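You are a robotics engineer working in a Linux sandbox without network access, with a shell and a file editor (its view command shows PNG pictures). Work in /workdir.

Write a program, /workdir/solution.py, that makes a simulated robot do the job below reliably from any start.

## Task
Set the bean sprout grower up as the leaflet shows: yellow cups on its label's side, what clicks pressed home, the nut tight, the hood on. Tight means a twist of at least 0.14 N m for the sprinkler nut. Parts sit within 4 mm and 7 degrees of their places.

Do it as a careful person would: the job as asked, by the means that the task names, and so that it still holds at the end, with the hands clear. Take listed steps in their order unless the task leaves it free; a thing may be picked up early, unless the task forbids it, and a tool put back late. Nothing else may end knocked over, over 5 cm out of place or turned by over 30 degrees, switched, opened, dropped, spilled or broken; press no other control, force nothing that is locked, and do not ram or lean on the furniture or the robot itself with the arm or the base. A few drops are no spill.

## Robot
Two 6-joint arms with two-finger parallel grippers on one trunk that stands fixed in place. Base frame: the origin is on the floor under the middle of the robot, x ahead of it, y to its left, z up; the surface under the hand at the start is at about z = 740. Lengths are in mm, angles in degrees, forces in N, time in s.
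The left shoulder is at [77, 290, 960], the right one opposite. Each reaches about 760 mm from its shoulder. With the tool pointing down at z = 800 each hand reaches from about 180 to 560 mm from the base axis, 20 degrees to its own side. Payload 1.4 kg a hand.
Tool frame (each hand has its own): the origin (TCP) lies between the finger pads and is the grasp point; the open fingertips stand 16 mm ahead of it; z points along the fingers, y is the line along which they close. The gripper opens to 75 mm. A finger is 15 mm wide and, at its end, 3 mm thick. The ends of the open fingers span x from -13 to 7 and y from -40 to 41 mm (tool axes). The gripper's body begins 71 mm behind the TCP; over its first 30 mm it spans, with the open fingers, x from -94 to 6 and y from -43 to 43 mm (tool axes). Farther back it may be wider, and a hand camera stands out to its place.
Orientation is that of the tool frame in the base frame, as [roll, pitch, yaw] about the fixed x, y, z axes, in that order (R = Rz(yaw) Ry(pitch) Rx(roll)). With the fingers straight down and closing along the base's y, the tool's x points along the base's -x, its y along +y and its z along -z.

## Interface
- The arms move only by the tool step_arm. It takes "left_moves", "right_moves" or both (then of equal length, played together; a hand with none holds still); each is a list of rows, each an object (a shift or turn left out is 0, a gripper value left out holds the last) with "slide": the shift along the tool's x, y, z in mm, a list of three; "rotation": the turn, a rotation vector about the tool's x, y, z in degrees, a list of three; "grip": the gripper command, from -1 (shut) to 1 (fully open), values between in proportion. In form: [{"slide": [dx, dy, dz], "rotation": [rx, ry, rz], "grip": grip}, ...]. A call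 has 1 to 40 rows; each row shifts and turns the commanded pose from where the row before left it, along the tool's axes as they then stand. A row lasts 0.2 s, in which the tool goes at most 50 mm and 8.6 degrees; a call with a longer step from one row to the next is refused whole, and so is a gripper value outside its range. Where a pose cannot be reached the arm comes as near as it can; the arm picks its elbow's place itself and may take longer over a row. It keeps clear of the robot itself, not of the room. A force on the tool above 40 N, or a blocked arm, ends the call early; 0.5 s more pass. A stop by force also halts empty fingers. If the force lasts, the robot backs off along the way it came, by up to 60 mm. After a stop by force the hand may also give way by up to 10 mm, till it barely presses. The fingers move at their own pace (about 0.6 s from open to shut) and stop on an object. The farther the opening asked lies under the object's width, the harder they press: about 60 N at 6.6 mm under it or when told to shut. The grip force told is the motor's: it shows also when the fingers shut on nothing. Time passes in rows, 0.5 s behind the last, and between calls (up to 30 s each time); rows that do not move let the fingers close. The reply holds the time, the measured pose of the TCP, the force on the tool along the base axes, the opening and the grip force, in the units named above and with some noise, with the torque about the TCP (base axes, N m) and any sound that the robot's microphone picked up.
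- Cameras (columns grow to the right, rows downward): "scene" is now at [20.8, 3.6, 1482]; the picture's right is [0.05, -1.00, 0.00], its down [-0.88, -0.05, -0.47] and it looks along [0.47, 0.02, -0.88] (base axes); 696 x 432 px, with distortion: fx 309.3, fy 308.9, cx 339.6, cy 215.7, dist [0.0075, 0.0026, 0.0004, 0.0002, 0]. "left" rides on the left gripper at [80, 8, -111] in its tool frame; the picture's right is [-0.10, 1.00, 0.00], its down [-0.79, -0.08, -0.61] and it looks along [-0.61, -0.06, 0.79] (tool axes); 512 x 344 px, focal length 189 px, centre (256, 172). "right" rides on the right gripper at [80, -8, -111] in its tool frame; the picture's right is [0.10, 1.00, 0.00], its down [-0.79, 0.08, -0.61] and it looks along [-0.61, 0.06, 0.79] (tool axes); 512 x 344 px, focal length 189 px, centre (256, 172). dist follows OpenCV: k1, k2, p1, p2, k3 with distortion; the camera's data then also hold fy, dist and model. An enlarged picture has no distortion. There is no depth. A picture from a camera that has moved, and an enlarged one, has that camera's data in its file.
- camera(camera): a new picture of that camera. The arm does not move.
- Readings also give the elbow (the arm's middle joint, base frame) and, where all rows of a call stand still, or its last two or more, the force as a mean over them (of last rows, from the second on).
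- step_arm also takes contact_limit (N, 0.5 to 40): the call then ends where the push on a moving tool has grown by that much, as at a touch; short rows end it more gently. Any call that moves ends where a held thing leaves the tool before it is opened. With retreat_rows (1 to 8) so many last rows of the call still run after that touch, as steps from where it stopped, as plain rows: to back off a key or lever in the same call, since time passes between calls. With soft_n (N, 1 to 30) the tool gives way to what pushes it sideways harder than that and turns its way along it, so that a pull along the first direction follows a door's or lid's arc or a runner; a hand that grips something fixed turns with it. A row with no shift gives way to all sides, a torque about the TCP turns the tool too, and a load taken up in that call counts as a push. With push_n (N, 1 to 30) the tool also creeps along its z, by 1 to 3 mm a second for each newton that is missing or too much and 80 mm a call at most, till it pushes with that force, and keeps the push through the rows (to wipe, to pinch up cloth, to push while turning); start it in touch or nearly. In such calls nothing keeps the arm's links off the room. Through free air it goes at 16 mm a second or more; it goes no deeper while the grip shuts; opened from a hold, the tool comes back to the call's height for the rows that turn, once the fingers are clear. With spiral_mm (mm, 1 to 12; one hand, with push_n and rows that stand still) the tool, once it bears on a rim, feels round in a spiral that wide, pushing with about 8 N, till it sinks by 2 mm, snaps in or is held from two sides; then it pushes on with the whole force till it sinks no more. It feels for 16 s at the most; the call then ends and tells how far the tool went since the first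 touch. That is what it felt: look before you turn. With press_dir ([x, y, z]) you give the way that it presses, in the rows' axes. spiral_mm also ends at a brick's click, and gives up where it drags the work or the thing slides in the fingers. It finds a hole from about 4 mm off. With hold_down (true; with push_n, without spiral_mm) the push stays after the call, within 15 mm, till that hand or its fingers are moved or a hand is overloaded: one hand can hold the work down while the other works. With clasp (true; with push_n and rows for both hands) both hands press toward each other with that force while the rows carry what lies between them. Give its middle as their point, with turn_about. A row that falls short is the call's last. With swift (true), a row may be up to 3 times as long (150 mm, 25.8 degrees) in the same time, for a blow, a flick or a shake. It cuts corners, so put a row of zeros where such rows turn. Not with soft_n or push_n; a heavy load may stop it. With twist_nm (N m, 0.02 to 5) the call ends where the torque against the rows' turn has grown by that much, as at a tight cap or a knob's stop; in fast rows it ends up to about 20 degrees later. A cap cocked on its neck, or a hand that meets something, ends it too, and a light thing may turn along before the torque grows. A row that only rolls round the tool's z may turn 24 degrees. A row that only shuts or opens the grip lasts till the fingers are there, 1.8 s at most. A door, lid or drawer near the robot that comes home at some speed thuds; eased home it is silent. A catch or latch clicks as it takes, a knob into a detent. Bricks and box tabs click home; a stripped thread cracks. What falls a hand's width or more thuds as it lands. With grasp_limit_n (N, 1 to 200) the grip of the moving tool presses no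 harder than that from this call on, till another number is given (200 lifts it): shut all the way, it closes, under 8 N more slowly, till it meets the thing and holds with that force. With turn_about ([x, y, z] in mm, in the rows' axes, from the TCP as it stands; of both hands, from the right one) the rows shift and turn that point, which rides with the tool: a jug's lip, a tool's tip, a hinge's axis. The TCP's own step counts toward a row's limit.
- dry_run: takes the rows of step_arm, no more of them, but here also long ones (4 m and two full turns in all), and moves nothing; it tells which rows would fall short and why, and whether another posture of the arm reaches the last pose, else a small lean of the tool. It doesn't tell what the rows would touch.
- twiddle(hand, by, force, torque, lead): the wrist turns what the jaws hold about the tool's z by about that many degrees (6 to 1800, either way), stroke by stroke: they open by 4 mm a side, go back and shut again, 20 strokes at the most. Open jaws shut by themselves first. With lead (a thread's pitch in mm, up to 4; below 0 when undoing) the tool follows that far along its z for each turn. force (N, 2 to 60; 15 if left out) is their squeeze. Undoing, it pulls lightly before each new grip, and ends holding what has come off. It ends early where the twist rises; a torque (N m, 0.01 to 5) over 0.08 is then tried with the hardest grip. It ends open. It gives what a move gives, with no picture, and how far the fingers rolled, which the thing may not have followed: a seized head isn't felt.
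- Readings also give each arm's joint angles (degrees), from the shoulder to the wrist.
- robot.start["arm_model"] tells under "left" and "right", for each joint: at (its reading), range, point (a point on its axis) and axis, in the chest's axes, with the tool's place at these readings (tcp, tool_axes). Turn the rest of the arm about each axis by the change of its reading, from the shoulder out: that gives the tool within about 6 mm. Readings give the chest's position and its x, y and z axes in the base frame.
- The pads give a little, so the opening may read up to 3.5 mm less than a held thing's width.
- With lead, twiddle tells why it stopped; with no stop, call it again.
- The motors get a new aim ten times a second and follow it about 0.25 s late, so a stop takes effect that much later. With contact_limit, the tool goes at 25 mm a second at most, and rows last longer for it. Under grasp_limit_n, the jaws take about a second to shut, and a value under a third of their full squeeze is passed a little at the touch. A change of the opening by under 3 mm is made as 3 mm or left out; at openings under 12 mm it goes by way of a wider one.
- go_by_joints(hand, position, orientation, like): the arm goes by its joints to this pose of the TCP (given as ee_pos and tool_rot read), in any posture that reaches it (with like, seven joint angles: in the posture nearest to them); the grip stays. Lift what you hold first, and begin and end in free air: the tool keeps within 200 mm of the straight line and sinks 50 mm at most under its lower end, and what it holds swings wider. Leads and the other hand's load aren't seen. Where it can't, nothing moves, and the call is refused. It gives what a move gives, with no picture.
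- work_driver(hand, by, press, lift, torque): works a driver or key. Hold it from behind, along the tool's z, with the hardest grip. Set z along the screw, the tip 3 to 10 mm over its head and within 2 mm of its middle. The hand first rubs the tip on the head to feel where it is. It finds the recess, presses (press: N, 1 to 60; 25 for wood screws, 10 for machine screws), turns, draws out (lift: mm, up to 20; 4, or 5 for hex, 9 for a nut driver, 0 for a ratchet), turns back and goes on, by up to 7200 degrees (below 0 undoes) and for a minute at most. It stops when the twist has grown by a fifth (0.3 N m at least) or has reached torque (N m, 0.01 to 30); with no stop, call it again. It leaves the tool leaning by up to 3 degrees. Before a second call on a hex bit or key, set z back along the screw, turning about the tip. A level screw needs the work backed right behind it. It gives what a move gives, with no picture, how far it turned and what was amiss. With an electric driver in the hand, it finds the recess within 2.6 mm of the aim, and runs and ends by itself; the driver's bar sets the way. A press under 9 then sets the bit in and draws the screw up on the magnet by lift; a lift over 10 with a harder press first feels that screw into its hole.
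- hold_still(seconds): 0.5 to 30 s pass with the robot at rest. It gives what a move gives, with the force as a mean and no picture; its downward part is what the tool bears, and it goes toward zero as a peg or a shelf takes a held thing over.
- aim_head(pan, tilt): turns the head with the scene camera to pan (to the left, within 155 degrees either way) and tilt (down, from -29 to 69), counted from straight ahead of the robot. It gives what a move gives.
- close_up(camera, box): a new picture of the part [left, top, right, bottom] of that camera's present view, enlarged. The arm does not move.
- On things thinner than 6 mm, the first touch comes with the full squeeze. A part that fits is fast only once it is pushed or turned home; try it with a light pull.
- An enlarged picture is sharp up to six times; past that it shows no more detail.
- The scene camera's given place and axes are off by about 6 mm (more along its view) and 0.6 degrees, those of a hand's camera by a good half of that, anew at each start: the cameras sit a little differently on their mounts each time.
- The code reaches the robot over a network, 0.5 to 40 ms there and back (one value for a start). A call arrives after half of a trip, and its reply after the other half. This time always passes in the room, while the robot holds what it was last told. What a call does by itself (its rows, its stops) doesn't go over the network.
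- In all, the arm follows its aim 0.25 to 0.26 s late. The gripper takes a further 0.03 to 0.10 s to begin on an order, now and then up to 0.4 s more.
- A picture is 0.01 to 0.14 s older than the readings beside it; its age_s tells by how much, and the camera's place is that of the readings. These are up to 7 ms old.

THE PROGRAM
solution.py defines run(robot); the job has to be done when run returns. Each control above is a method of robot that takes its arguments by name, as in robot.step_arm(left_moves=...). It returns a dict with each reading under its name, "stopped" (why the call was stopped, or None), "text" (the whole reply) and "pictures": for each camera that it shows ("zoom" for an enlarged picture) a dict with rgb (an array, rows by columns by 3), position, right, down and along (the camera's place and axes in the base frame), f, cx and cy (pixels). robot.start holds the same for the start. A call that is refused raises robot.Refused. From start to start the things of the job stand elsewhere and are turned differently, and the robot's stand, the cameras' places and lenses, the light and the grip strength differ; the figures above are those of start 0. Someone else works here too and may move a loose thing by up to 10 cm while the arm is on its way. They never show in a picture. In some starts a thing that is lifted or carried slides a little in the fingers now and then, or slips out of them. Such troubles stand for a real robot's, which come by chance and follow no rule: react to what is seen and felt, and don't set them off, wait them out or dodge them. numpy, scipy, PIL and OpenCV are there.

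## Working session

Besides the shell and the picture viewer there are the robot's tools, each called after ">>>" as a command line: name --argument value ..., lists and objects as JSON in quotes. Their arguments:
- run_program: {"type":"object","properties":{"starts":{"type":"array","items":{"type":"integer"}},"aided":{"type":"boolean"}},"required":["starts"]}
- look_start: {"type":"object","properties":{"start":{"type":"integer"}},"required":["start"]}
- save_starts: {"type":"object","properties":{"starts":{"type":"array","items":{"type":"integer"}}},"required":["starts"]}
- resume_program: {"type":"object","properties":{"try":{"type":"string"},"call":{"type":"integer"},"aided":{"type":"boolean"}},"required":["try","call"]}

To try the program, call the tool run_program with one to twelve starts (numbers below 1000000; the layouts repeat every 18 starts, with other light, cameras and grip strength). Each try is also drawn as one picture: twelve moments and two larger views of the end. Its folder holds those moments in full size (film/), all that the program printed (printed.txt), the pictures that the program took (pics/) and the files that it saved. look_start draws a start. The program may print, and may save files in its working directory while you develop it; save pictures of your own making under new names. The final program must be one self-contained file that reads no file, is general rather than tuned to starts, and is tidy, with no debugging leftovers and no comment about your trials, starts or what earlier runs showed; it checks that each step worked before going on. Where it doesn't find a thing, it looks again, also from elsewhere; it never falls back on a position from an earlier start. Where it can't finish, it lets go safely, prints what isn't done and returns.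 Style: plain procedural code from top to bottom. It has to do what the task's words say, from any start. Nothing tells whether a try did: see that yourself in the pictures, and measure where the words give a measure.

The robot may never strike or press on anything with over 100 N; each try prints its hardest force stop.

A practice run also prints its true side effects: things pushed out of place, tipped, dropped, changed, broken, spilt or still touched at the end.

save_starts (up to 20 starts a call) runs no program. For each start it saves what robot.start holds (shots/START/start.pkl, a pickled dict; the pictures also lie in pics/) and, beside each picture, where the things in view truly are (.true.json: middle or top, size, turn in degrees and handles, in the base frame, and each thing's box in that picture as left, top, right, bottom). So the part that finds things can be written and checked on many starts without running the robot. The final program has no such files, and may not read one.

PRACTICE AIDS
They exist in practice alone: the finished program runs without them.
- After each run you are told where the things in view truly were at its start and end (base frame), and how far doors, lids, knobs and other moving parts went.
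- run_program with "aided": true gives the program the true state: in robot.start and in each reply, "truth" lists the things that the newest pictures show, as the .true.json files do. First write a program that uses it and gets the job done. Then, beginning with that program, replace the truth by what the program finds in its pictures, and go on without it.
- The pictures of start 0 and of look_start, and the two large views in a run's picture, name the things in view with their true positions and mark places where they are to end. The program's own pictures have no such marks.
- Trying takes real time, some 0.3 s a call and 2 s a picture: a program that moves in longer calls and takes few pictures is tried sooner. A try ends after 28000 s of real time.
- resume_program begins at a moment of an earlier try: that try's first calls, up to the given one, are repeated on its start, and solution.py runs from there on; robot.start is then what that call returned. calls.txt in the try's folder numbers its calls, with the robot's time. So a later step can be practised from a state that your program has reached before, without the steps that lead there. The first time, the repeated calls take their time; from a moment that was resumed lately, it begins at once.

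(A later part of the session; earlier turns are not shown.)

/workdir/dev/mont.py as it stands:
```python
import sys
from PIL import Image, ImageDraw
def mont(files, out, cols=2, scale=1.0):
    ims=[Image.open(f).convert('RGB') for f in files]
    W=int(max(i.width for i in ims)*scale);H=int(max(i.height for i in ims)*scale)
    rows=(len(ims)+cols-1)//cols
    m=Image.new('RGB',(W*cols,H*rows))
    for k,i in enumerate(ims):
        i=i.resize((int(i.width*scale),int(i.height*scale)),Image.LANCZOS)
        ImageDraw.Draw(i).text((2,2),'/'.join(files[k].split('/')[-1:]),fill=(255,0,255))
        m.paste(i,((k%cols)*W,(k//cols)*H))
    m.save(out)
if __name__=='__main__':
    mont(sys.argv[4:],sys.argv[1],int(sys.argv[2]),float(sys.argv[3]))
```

```bash
cd /workdir; cat > dev/kin.py <<'EOF'
import numpy as np
import cv2
from scipy.spatial.transform import Rotation

# ---------------------------------------------------------------- poses (mm, degrees)

def turn(axis, deg):
    """Rotation matrices about x, y or z (axis 0, 1, 2), for one angle or an array of them."""
    a = np.radians(np.asarray(deg, float))
    R = np.zeros(a.shape + (3, 3))
    i, j = (axis + 1) % 3, (axis + 2) % 3
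    R[..., axis, axis] = 1
    R[..., i, i] = R[..., j, j] = np.cos(a)
    R[..., j, i] = np.sin(a)
    R[..., i, j] = -np.sin(a)
    return R


def frame(p=(0, 0, 0), R=np.eye(3)):
    p, R = np.asarray(p, float), np.asarray(R, float)
    T = np.zeros(np.broadcast_shapes(p.shape[:-1], R.shape[:-2]) + (4, 4))
    T[..., :3, :3], T[..., :3, 3], T[..., 3, 3] = R, p, 1
    return T


def inv(T):
    return np.linalg.inv(T)


def apply(T, points):
    return np.asarray(points, float) @ T[:3, :3].T + T[:3, 3]


def unit(v):
    v = np.asarray(v, float)
    return v / np.maximum(np.linalg.norm(v, axis=-1, keepdims=True), 1e-12)


def rotvec(R):
    return Rotation.from_matrix(R).as_rotvec(degrees=True)


def rotmat(w):
    return Rotation.from_rotvec(np.array(w, float), degrees=True).as_matrix()


def shifted(T, d):
    return frame(T[..., :3, 3] + d, T[..., :3, :3])


def between(A, B, shares):
    """Poses on the straight way from A to B."""
    s = np.asarray(shares, float)[:, None]
    w = rotvec(A[:3, :3].T @ B[:3, :3])
    return frame(A[:3, 3] + s * (B[:3, 3] - A[:3, 3]), A[:3, :3] @ rotmat(s * w))


def tool_pose(p, yaw, lean):
    """Fingers down and closing level; lean > 0 tips them away from the hand's camera."""
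    return frame(p, turn(2, yaw) @ turn(1, 180 - np.asarray(lean, float)))


# ---------------------------------------------------------------- the arms' kinematics

SIDE = {'left': 1, 'right': -1}
UPPER_ARM, FOREARM, WRIST_DROP = 264.0, np.array([245.0, 0, 60.0]), 74.0
WRIST_TO_TCP = np.array([43.8, 0, 166.25])
JOINT_LOW = np.array([-140, -88, 2, -88, -88, -118.0])
JOINT_HIGH = np.array([140, 118, 175, 88, 88, 118.0])


def shoulder(hand):
    return np.array([60.2, 0.1 + 300 * SIDE[hand], 960.0])


def chain(hand, q):
    """The tool's pose, and a point on and the direction of each joint's axis."""
    q = np.asarray(q, float)
    R1 = turn(2, q[..., 0])
    R4 = R1 @ turn(1, q[..., 1] + q[..., 2] + q[..., 3] - 180)
    R5 = R4 @ turn(0, q[..., 4])
    R = R5 @ turn(2, q[..., 5]) @ turn(1, 180)
    p2 = shoulder(hand) + 20 * R1[..., 0]
    p3 = p2 + UPPER_ARM * (R1 @ turn(1, q[..., 1]))[..., 2]
    p4 = p3 + R1 @ turn(1, q[..., 1] + q[..., 2] - 90) @ FOREARM
    p5 = p4 - WRIST_DROP * R4[..., 2]
    points = np.stack([shoulder(hand) + 0 * p2, p2, p3, p4, p5, p5], -2)
    axes = np.stack([R1[..., 2], R1[..., 1], R1[..., 1], R1[..., 1], R4[..., 0], R5[..., 2]], -2)
    return frame(p5 + R @ WRIST_TO_TCP, R), points, axes


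def forward(hand, q):
    return chain(hand, q)[0]


def jacobian(hand, q, point):
    """Motion of a point that rides with the tool (mm) and the tool's turn (rad), per radian of each joint."""
    _, points, axes = chain(hand, q)
    return np.vstack([np.cross(axes, point - points).T, axes.T])


def inverse(hand, T):
    """Joint angles for tool poses, and the degrees that are left to the nearest limit (below 0: out of reach)."""
    R = T[..., :3, :3] @ turn(1, 180)
    w = T[..., :3, 3] - T[..., :3, :3] @ WRIST_TO_TCP - shoulder(hand)
    q1 = np.degrees(np.arctan2(w[..., 1], w[..., 0]))
    R = turn(2, -q1) @ R
    pitch = np.arctan2(R[..., 0, 2], R[..., 2, 2])
    q5 = np.degrees(np.arcsin(np.clip(-R[..., 1, 2], -1, 1)))
    q6 = np.degrees(np.arctan2(R[..., 1, 0], R[..., 1, 1]))
    out = np.hypot(w[..., 0], w[..., 1]) - 20 + WRIST_DROP * np.sin(pitch)
    up = w[..., 2] + WRIST_DROP * np.cos(pitch)
    fore, span = np.linalg.norm(FOREARM), np.hypot(out, up)
    bend = np.arccos(np.clip((span ** 2 - UPPER_ARM ** 2 - fore ** 2) / (2 * UPPER_ARM * fore), -1, 1))
    q2 = np.degrees(np.arctan2(out, up) - np.arctan2(fore * np.sin(bend), UPPER_ARM + fore * np.cos(bend)))
    q3 = np.degrees(bend + np.arctan2(FOREARM[2], FOREARM[0]))
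    q = np.stack([q1, q2, q3, np.degrees(pitch) + 180 - q2 - q3, q5, q6], -1)
    room = np.minimum(q - JOINT_LOW, JOINT_HIGH - q).min(-1)
    return q, np.minimum(room, np.where(bend > 0, np.degrees(bend) - 10, UPPER_ARM + fore - span - 10))

EOF
cat > dev/mot0.py <<'EOF'
import pickle, time
LOG=[]
ARM={}
def read_pose(r,h):
    return frame(r[h+'_ee_pos'],Rotation.from_euler('xyz',r[h+'_tool_rot'],degrees=True).as_matrix())
def call(robot,name,tag='',**k):
    r=getattr(robot,name)(**k)
    for h in SIDE:
        if h+'_ee_pos' in r:
            ARM[h]['pose']=read_pose(r,h); ARM[h]['q']=inverse(h,ARM[h]['pose'])[0]; ARM[h]['r']=r
    LOG.append(dict(n=len(LOG)+1,name=name,tag=tag,args=k if name!='step_arm' else None,r={a:b for a,b in r.items() if a not in('pictures','text')},arm={h:{a:np.copy(b) for a,b in ARM[h].items() if a!='r'} for h in SIDE}))
    return r
def begin(robot):
    for h in SIDE:
        T=read_pose(robot.start,h)
        ARM[h]=dict(pose=T,q=inverse(h,T)[0],cmd=T,r=robot.start,lag=np.array([[-.25,-1.9,-1.0,-1.0,-.65,-.9],[.38,1.3,.85,.75,.6,.75]]))
def jump(robot,h,T,tag=''):
    ARM[h]['cmd']=T
    return call(robot,'go_by_joints',tag,hand=h,position=T[:3,3].tolist(),orientation=Rotation.from_matrix(T[:3,:3]).as_euler('xyz',degrees=True).tolist())
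def send(robot,h,poses,tag='',grip=None,**k):
    rows=[];A=ARM[h]['cmd']
    for B in poses:
        n=int(max(np.linalg.norm(B[:3,3]-A[:3,3])/45,np.linalg.norm(rotvec(A[:3,:3].T@B[:3,:3]))/8))+1
        for C in between(A,B,np.arange(1,n+1)/n):
            D=inv(A)@C; rows.append({'slide':D[:3,3].tolist(),'rotation':rotvec(D[:3,:3]).tolist()}); A=C
    if grip is not None: rows[0]['grip']=grip
    ARM[h]['cmd']=A
    for i in range(0,len(rows),40):
        r=call(robot,'step_arm',tag,**{h+'_moves':rows[i:i+40]},**k)
    return r
def line(robot,h,T,tag='',step=25,rest=2):
    a=ARM[h];A=a['pose']
    n=int(max(np.linalg.norm(T[:3,3]-A[:3,3])/step,np.linalg.norm(rotvec(A[:3,:3].T@T[:3,:3]))/6))+1
    qs,room=inverse(h,between(A,T,np.arange(1,n+1)/n))
    if room.min()<2: print('unreachable',tag,room.min()); return None
    q=a['q'];off=inverse(h,a['cmd'])[0]-q;q0=q.copy();out=[]
    for qn in qs:
        d=qn-q
        off=np.where(d>0.04,a['lag'][1],np.where(d<-0.04,a['lag'][0],off))
        out.append(forward(h,qn+off));q=qn
    r=send(robot,h,out+[out[-1]]*rest,tag)
    lag=inverse(h,a['cmd'])[0]-a['q']
    for j in range(6):
        if abs(d[j])>0.04:
            k=int(d[j]>0); moved=(a['q'][j]-q0[j])*np.sign(d[j])>0.06
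            a['lag'][k,j]+=(lag[j]-a['lag'][k,j])*(0.7 if moved else 0)+(0 if moved else 0.15*np.sign(d[j]))
    LOG[-1]['goal']=T
    return r
def look(robot,cam,P,w,tag=''):
    p=call(robot,'camera',tag,camera=cam)['pictures'][cam]
    return zoom(robot,cam,p,P,w,tag),p
def zoom(robot,cam,p,P,w,tag=''):
    d=np.array(P)-p['position'];z=d@p['along'];H,W=p['rgb'].shape[:2]
    u=p['cx']+p['f']*(d@p['right'])/z;v=p['cy']+p['f']*(d@p['down'])/z
    a=min(max(w/z*p['f']/2,W/12),W/2);b=a*H/W
    u=np.clip(u,a,W-a);v=np.clip(v,b,H-b)
    return call(robot,'close_up',tag,camera=cam,box=[int(u-a),int(v-b),int(u+a),int(v+b)])['pictures']['zoom']
def azimuth(h,p):
    return np.degrees(np.arctan2(p[1]-shoulder(h)[1],p[0]-shoulder(h)[0]))
def park(robot,h):
    return jump(robot,h,tool_pose([230,480*SIDE[h],1020],0,0),'park')
def save():
    pickle.dump(LOG,open('log.pkl','wb'))
EOF
cat > dev/e2.py <<'EOF'
def run(robot):
    begin(robot)
    for h in SIDE: park(robot,h)
    call(robot,'aim_head',pan=0,tilt=56)
    r=call(robot,'camera','scene',camera='scene')
    th={}
    for t in r['truth'] if isinstance(r['truth'],list) else r['truth']['things']: th.setdefault(t['name'],[]).append(np.array(t['centre']))
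    tank=th['riser pipe'][0]+[30,-362,-28]
    for h in SIDE:
        for g in (1,0,-1):
            send(robot,h,[ARM[h]['cmd']]*4,'grip',grip=g)
            call(robot,'close_up','fing',camera=h,box=[160,110,352,240])
        send(robot,h,[ARM[h]['cmd']]*4,'grip',grip=1)
    for h,names in (('left',['water pump','riser pipe','cup deck','mung bean cup','bean weight']),('right',['drain cap','sprinkler nut','sprinkler cross','smoked hood'])):
        for n in names+['tank']:
            P=tank if n=='tank' else max(th[n],key=lambda p:p[1]*SIDE[h])
            top={'riser pipe':900,'smoked hood':930,'tank':900}.get(n,860)
            if n in('water pump','drain cap','sprinkler nut'): top=905
            w={'cup deck':330,'smoked hood':380,'tank':330,'riser pipe':200,'sprinkler cross':150,'mung bean cup':140}.get(n,100)
            for dy,lean in ((0,10),(-45*SIDE[h],25)) if n!='tank' else ((0,25),(20,30),(-20,30)):
                T=tool_pose([P[0],P[1],top],azimuth(h,P)+dy,lean)
                if inverse(h,T)[1]<4: T=tool_pose([P[0],P[1],top],azimuth(h,P)+dy/2,25)
                line(robot,h,shifted(ARM[h]['pose'],[0,0,max(0,940-ARM[h]['pose'][2,3])]),'up')
                if line(robot,h,shifted(T,[0,0,940-top]),'over') is None: continue
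                for k in range(3):
                    line(robot,h,T,'fine')
                    print(n,k,np.round(ARM[h]['pose'][:3,3]-T[:3,3],1),np.round(ARM[h]['q']-inverse(h,T)[0],2))
                look(robot,h,P,w,n)
        line(robot,h,shifted(ARM[h]['pose'],[-30,0,60]),'up')
        park(robot,h)
        print(ARM[h]['lag'])
    save()
EOF
cat dev/kin.py dev/mot0.py dev/e2.py > solution.py; python3 -c "
exec(open('dev/kin.py').read())
q=np.array([-35,45,70,40,10,20.]);print(inverse('left',forward('left',q)))
print(inverse('left',frame([479.6,-1.1,857.7],Rotation.from_euler('xyz',[-179.6,25.3,144.6],degrees=True).as_matrix())))"
```

```text
(array([-35.,  45.,  70.,  40.,  10.,  20.]), np.float64(46.23921488820876))
(array([-35.56605501,  44.99993343,  70.90320758,  38.79590387,
        -0.32903379,   0.15012987]), np.float64(47.14242246435429))
```

>>> run_program --starts '[0]' --aided true

```text
start 0: the program ran to its end; ended at 211 s after 190 calls; force stops 0; side effects: none; picture: runs/005_start0/film.png
truly, at the start (base frame, mm): cup deck middle [451.0, 197.0, 764.0], turned -90.0 degrees; soybean cup middle [287.0, 322.0, 776.0], turned -100.0 degrees; bean weight middle [305.0, 155.0, 764.0], turned -90.0 degrees; soybean cup middle [329.0, -155.0, 776.0], turned 39.0 degrees; bean weight middle [243.0, 77.0, 763.0], turned -180.0 degrees; mung bean cup middle [306.0, -241.0, 776.0], turned -90.0 degrees; bean weight middle [255.0, 2.0, 764.0], turned 113.0 degrees; mung bean cup middle [305.0, 240.0, 776.0], turned -90.0 degrees; bean weight middle [305.0, -76.0, 764.0], turned -90.0 degrees; sprinkler cross middle [305.0, -355.0, 762.0], turned -90.0 degrees; smoked hood middle [480.0, -222.0, 813.0], turned -90.0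 degrees; drain cap middle [515.0, -393.0, 759.0], turned -2.0 degrees; water pump middle [505.0, 402.0, 764.0], turned 162.0 degrees; riser pipe middle [450.0, 362.0, 802.0], turned -90.0 degrees; sprinkler nut middle [450.0, -389.0, 756.0], turned 2.0 degrees; grey sprouter board middle [420.0, 0.0, 754.0], turned -90.0 degrees
truly, at the end (base frame, mm): cup deck middle [451.0, 197.0, 764.0], turned -90.0 degrees; soybean cup middle [287.0, 322.0, 776.0], turned -100.0 degrees; bean weight middle [305.0, 155.0, 764.0], turned -90.0 degrees; soybean cup middle [329.0, -155.0, 776.0], turned 39.0 degrees; bean weight middle [243.0, 77.0, 763.0], turned -180.0 degrees; mung bean cup middle [306.0, -241.0, 776.0], turned -90.0 degrees; bean weight middle [255.0, 2.0, 764.0], turned 113.0 degrees; mung bean cup middle [305.0, 240.0, 776.0], turned -90.0 degrees; bean weight middle [305.0, -76.0, 764.0], turned -90.0 degrees; sprinkler cross middle [305.0, -355.0, 762.0], turned -90.0 degrees; smoked hood middle [480.0, -222.0, 813.0], turned -90.0 degrees; drain cap middle [515.0, -393.0, 759.0], turned -2.0 degrees; water pump middle [505.0, 402.0, 764.0], turned 162.0 degrees; riser pipe middle [450.0, 362.0, 802.0], turned -90.0 degrees; sprinkler nut middle [450.0, -389.0, 756.0], turned 2.0 degrees
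.36986077 -0.64744649 -1.08809889 -0.69863475 -0.70811975]
 [ 0.27653077  0.95828713  0.6331124   0.81179085  0.40691274  0.64171228]]
drain cap 0 [0. 0. 1.] [-0.   -0.13 -0.    0.03 -0.02 -0.13]
drain cap 1 [ 0.3 -0.4 -0.9] [ 0.01  0.11  0.01 -0.12 -0.02  0.45]
drain cap 2 [-3.2  1.2  0.1] [-0.   -0.13  0.21  0.62  0.21  0.07]
drain cap 0 [-1.   0.3 -0.8] [ 0.01 -0.39  0.84 -0.64 -0.04 -0.19]
drain cap 1 [-1.4  0.8 -2.7] [-0.03  0.14  0.33  0.03  0.33  0.52]
drain cap 2 [-0.8  0.2 -0.2] [ 0.01 -0.08  0.15  0.03 -0.04 -0.09]
sprinkler nut 0 [-2.1 -0.4  0.2] [-0.18 -0.07  0.06  0.41  0.04 -0.34]
sprinkler nut 1 [ 0.1 -0.1  0.2] [ 0.02 -0.08  0.07 -0.09 -0.14 -0.24]
sprinkler nut 2 [0.1 0.3 0.2] [ 0.05 -0.   -0.05  0.05  0.02  0.12]
sprinkler nut 0 [-0.4 -0.6 -2. ] [-0.15  0.56 -0.4   0.48  0.17  0.31]
sprinkler nut 1 [-0.4  1.  -1.3] [ 0.18  0.07  0.16 -0.06 -0.11  0.14]
sprinkler nut 2 [-0.6 -0.5 -0.9] [-0.11  0.11  0.03  0.05  0.04 -0.04]
sprinkler cross 0 [-0.8 -0.2 -1.4] [-0.23  0.    0.36 -0.36  0.17 -0.18]
sprinkler cross 1 [-0.9  1.4 -1. ] [ 0.46  0.14  0.12  0.05 -0.31 -0.08]
sprinkler cross 2 [1.  0.4 0.3] [ 0.14  0.06 -0.14 -0.02  0.01  0.04]
sprinkler cross 0 [-0.5 -0.5  0.1] [-0.06 -0.08  0.03  0.1  -0.1   0.15]
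sprinkler cross 1 [-0.4  1.2 -0.1] [ 0.33 -0.03  0.02  0.09 -0.21 -0.38]
sprinkler cross 2 [ 0.1 -0.2 -1. ] [-0.03  0.29 -0.02 -0.12 -0.    0.06]
smoked hood 0 [ 0.8 -0.1 -0.3] [-0.03 -0.02  0.1  -0.28  0.    0.02]
smoked hood 1 [ 0.6  0.  -0.1] [-0.01 -0.07  0.14 -0.27  0.    0.  ]
smoked hood 2 [ 0.  -0.4  0.9] [-0.05 -0.02 -0.18  0.19  0.01  0.04]
smoked hood 0 [-1.6 -0.1 -1.6] [ 0.01 -0.02  0.35  0.03  0.05  0.27]
smoked hood 1 [3.7 0.6 3.8] [ 0.01  0.08 -0.85  0.04  0.02  0.02]
smoked hood 2 [3.3 0.7 3.5] [ 0.11  0.06 -0.79  0.07 -0.2   0.04]
tank 0 [-0.7  0.4 -1.9] [ 0.02  0.05  0.32 -0.27  0.17 -0.06]
tank 1 [ 0.3 -0.4  2.5] [ 0.03 -0.04 -0.51  0.54 -0.25  0.11]
tank 2 [0.2 0.4 0.5] [-0.04 -0.13  0.15 -0.23  0.2  -0.  ]
tank 0 [ 1.1 -0.9 -1.1] [-0.13  0.22 -0.15  0.04  0.01  0.27]
tank 1 [-0.7  0.8 -1.9] [ 0.07  0.09  0.27 -0.3   0.18  0.17]
tank 2 [ 0.5 -1.4  0.8] [-0.17 -0.23  0.24 -0.11 -0.   -0.09]
tank 0 [-0.4 -0.6 -3.3] [-0.01  0.28  0.19 -0.1  -0.1  -0.26]
tank 1 [-0.5 -0.8 -1.2] [-0.06  0.11  0.01  0.17  0.11  0.14]
tank 2 [1.5 0.7 1.6] [-0.02  0.06 -0.38  0.01 -0.06 -0.05]
[[-0.27615793 -1.20880579 -0.90824915 -0.80349183 -0.52613698 -0.54276499]
 [ 0.22571114  1.0549025   0.53054963  0.86617141  0.64424865  0.66555406]]
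```

```bash
cd /workdir; D=$(ls -d runs/*|tail -1); head -40 $D/printed.txt; ls $D/pics/*zoom.png | wc -l
```

```text
water pump 0 [-0.4  1.5  0.8] [ 0.12 -0.4   0.52 -0.41  0.21  0.07]
water pump 1 [ 0.  -0.7  0.2] [-0.06 -0.18  0.26 -0.18 -0.18 -0.43]
water pump 2 [-1.2  1.4  1.2] [ 0.13  0.   -0.27  0.47  0.19 -0.03]
water pump 0 [-0.8 -0.2 -5.2] [ 0.    0.72 -0.06  0.1  -0.01 -0.06]
water pump 1 [-0.3  0.  -0.9] [ 0.03  0.02  0.17 -0.14 -0.05  0.04]
water pump 2 [0.  0.8 1.5] [ 0.08 -0.2   0.    0.    0.05 -0.01]
riser pipe 0 [ 0.4  0.8 -0.2] [ 0.1   0.22 -0.29  0.17 -0.   -0.03]
riser pipe 1 [0.9 0.8 0.3] [ 0.05  0.12 -0.25  0.03  0.1   0.02]
riser pipe 2 [1.2 0.1 0.4] [ 0.03  0.16 -0.33  0.07 -0.09  0.05]
riser pipe 0 [-1.7 -0.4 -2.1] [-0.03  0.07  0.33 -0.05  0.09  0.17]
riser pipe 1 [-0.5 -0.3 -0.4] [-0.03 -0.11  0.24 -0.17  0.03  0.11]
riser pipe 2 [-0.5 -0.4 -0.8] [-0.05  0.03  0.13 -0.05  0.04  0.08]
cup deck 0 [-0.7 -0.4 -0.1] [-0.03 -0.02  0.06  0.06 -0.08  0.11]
cup deck 1 [ 0.5 -0.3 -0.1] [-0.03  0.04 -0.03 -0.1  -0.02 -0.09]
cup deck 2 [0.4 0.1 0. ] [ 0.03 -0.01  0.02 -0.11 -0.01 -0.05]
cup deck 0 [-0.9 -0.1 -0.6] [-0.04  0.11 -0.08  0.28 -0.02 -0.17]
cup deck 1 [ 0.4 -0.2 -0.7] [-0.    0.04  0.15 -0.38  0.04  0.41]
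cup deck 2 [ 0.1 -0.1  1. ] [ 0.02  0.   -0.26  0.34 -0.08 -0.06]
mung bean cup 0 [-1.   0.5 -1.4] [ 0.06  0.2   0.15 -0.05  0.01  0.03]
mung bean cup 1 [-0.1  0.5 -0.5] [ 0.04  0.01  0.12 -0.13  0.11  0.05]
mung bean cup 2 [ 0.  -0.7  0.7] [-0.16 -0.04 -0.13  0.18 -0.01 -0.05]
mung bean cup 0 [-1.6  0.4 -1.3] [ 0.06  0.26  0.02  0.3  -0.09 -0.34]
mung bean cup 1 [-1.  -0.6 -0.8] [-0.17  0.17  0.01  0.08  0.05  0.25]
mung bean cup 2 [-0.4 -0.4 -0.3] [-0.07  0.01  0.07 -0.05 -0.02  0.15]
bean weight 0 [-0.3 -0.4  0.5] [-0.19  0.02 -0.16  0.23  0.28  0.44]
bean weight 1 [ 1.2 -0.1 -0.2] [ 0.12 -0.02  0.07 -0.35  0.04  0.24]
bean weight 2 [-0.1 -0.9  0.6] [-0.17  0.01 -0.17  0.16 -0.01 -0.07]
bean weight 0 [-1.   0.1 -0.6] [ 0.06  0.09  0.03  0.17 -0.26 -0.28]
bean weight 1 [-0.7 -0.2 -0.8] [-0.01  0.02  0.2  -0.17 -0.18 -0.14]
bean weight 2 [-0.2  0.9 -0.4] [-0.04 -0.01  0.07  0.02  0.34  0.16]
tank 0 [-0.3  2.5  1.8] [ 0.13 -0.51  0.47  0.04  0.3   0.21]
tank 1 [-0.4  1.4  0.9] [ 0.13 -0.22  0.15  0.17 -0.24 -0.52]
tank 2 [ 0.3 -1.2 -0.2] [-0.09 -0.07  0.25 -0.47  0.02  0.05]
tank 0 [1.7 0.7 2.4] [ 0.18  0.07 -0.63  0.46  0.02  0.14]
tank 1 [-1.9  0.1 -2.1] [-0.13 -0.02  0.41 -0.07 -0.01 -0.13]
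tank 2 [-0.4  2.3 -1.9] [0.14 0.   0.33 0.05 0.14 0.17]
tank 0 [-2.5  0.9 -1.4] [-0.03  0.18 -0.22  0.83 -0.11  0.1 ]
tank 1 [1.1 0.9 0.3] [ 0.03  0.06 -0.19  0.12  0.33 -0.15]
tank 2 [ 1.5 -0.7  0.8] [ 0.05 -0.01 -0.04 -0.35 -0.08 -0.01]
[[-0.15831739 -1.36986077 -0.64744649 -1.08809889 -0.69863475 -0.70811975]
30
```

```bash
cd /workdir; D=runs/005_start0; F=($(ls $D/pics/*zoom.png)); python3 dev/mont.py pics/a.png 3 1 ${F[@]:0:3} ${F[@]:6:12}; python3 dev/mont.py pics/b.png 3 1 ${F[@]:18:12}; cat ${F[0]%.png}.json
```

```text
{"position": [153.9, 490.3, 1129.3], "right": [0.0858, 0.9963, 0.008], "down": [0.7894, -0.0729, 0.6096], "along": [0.6078, -0.046, -0.7927], "f": 500.8, "cx": 256.0, "cy": 164.1, "age_s": 0.035}
```

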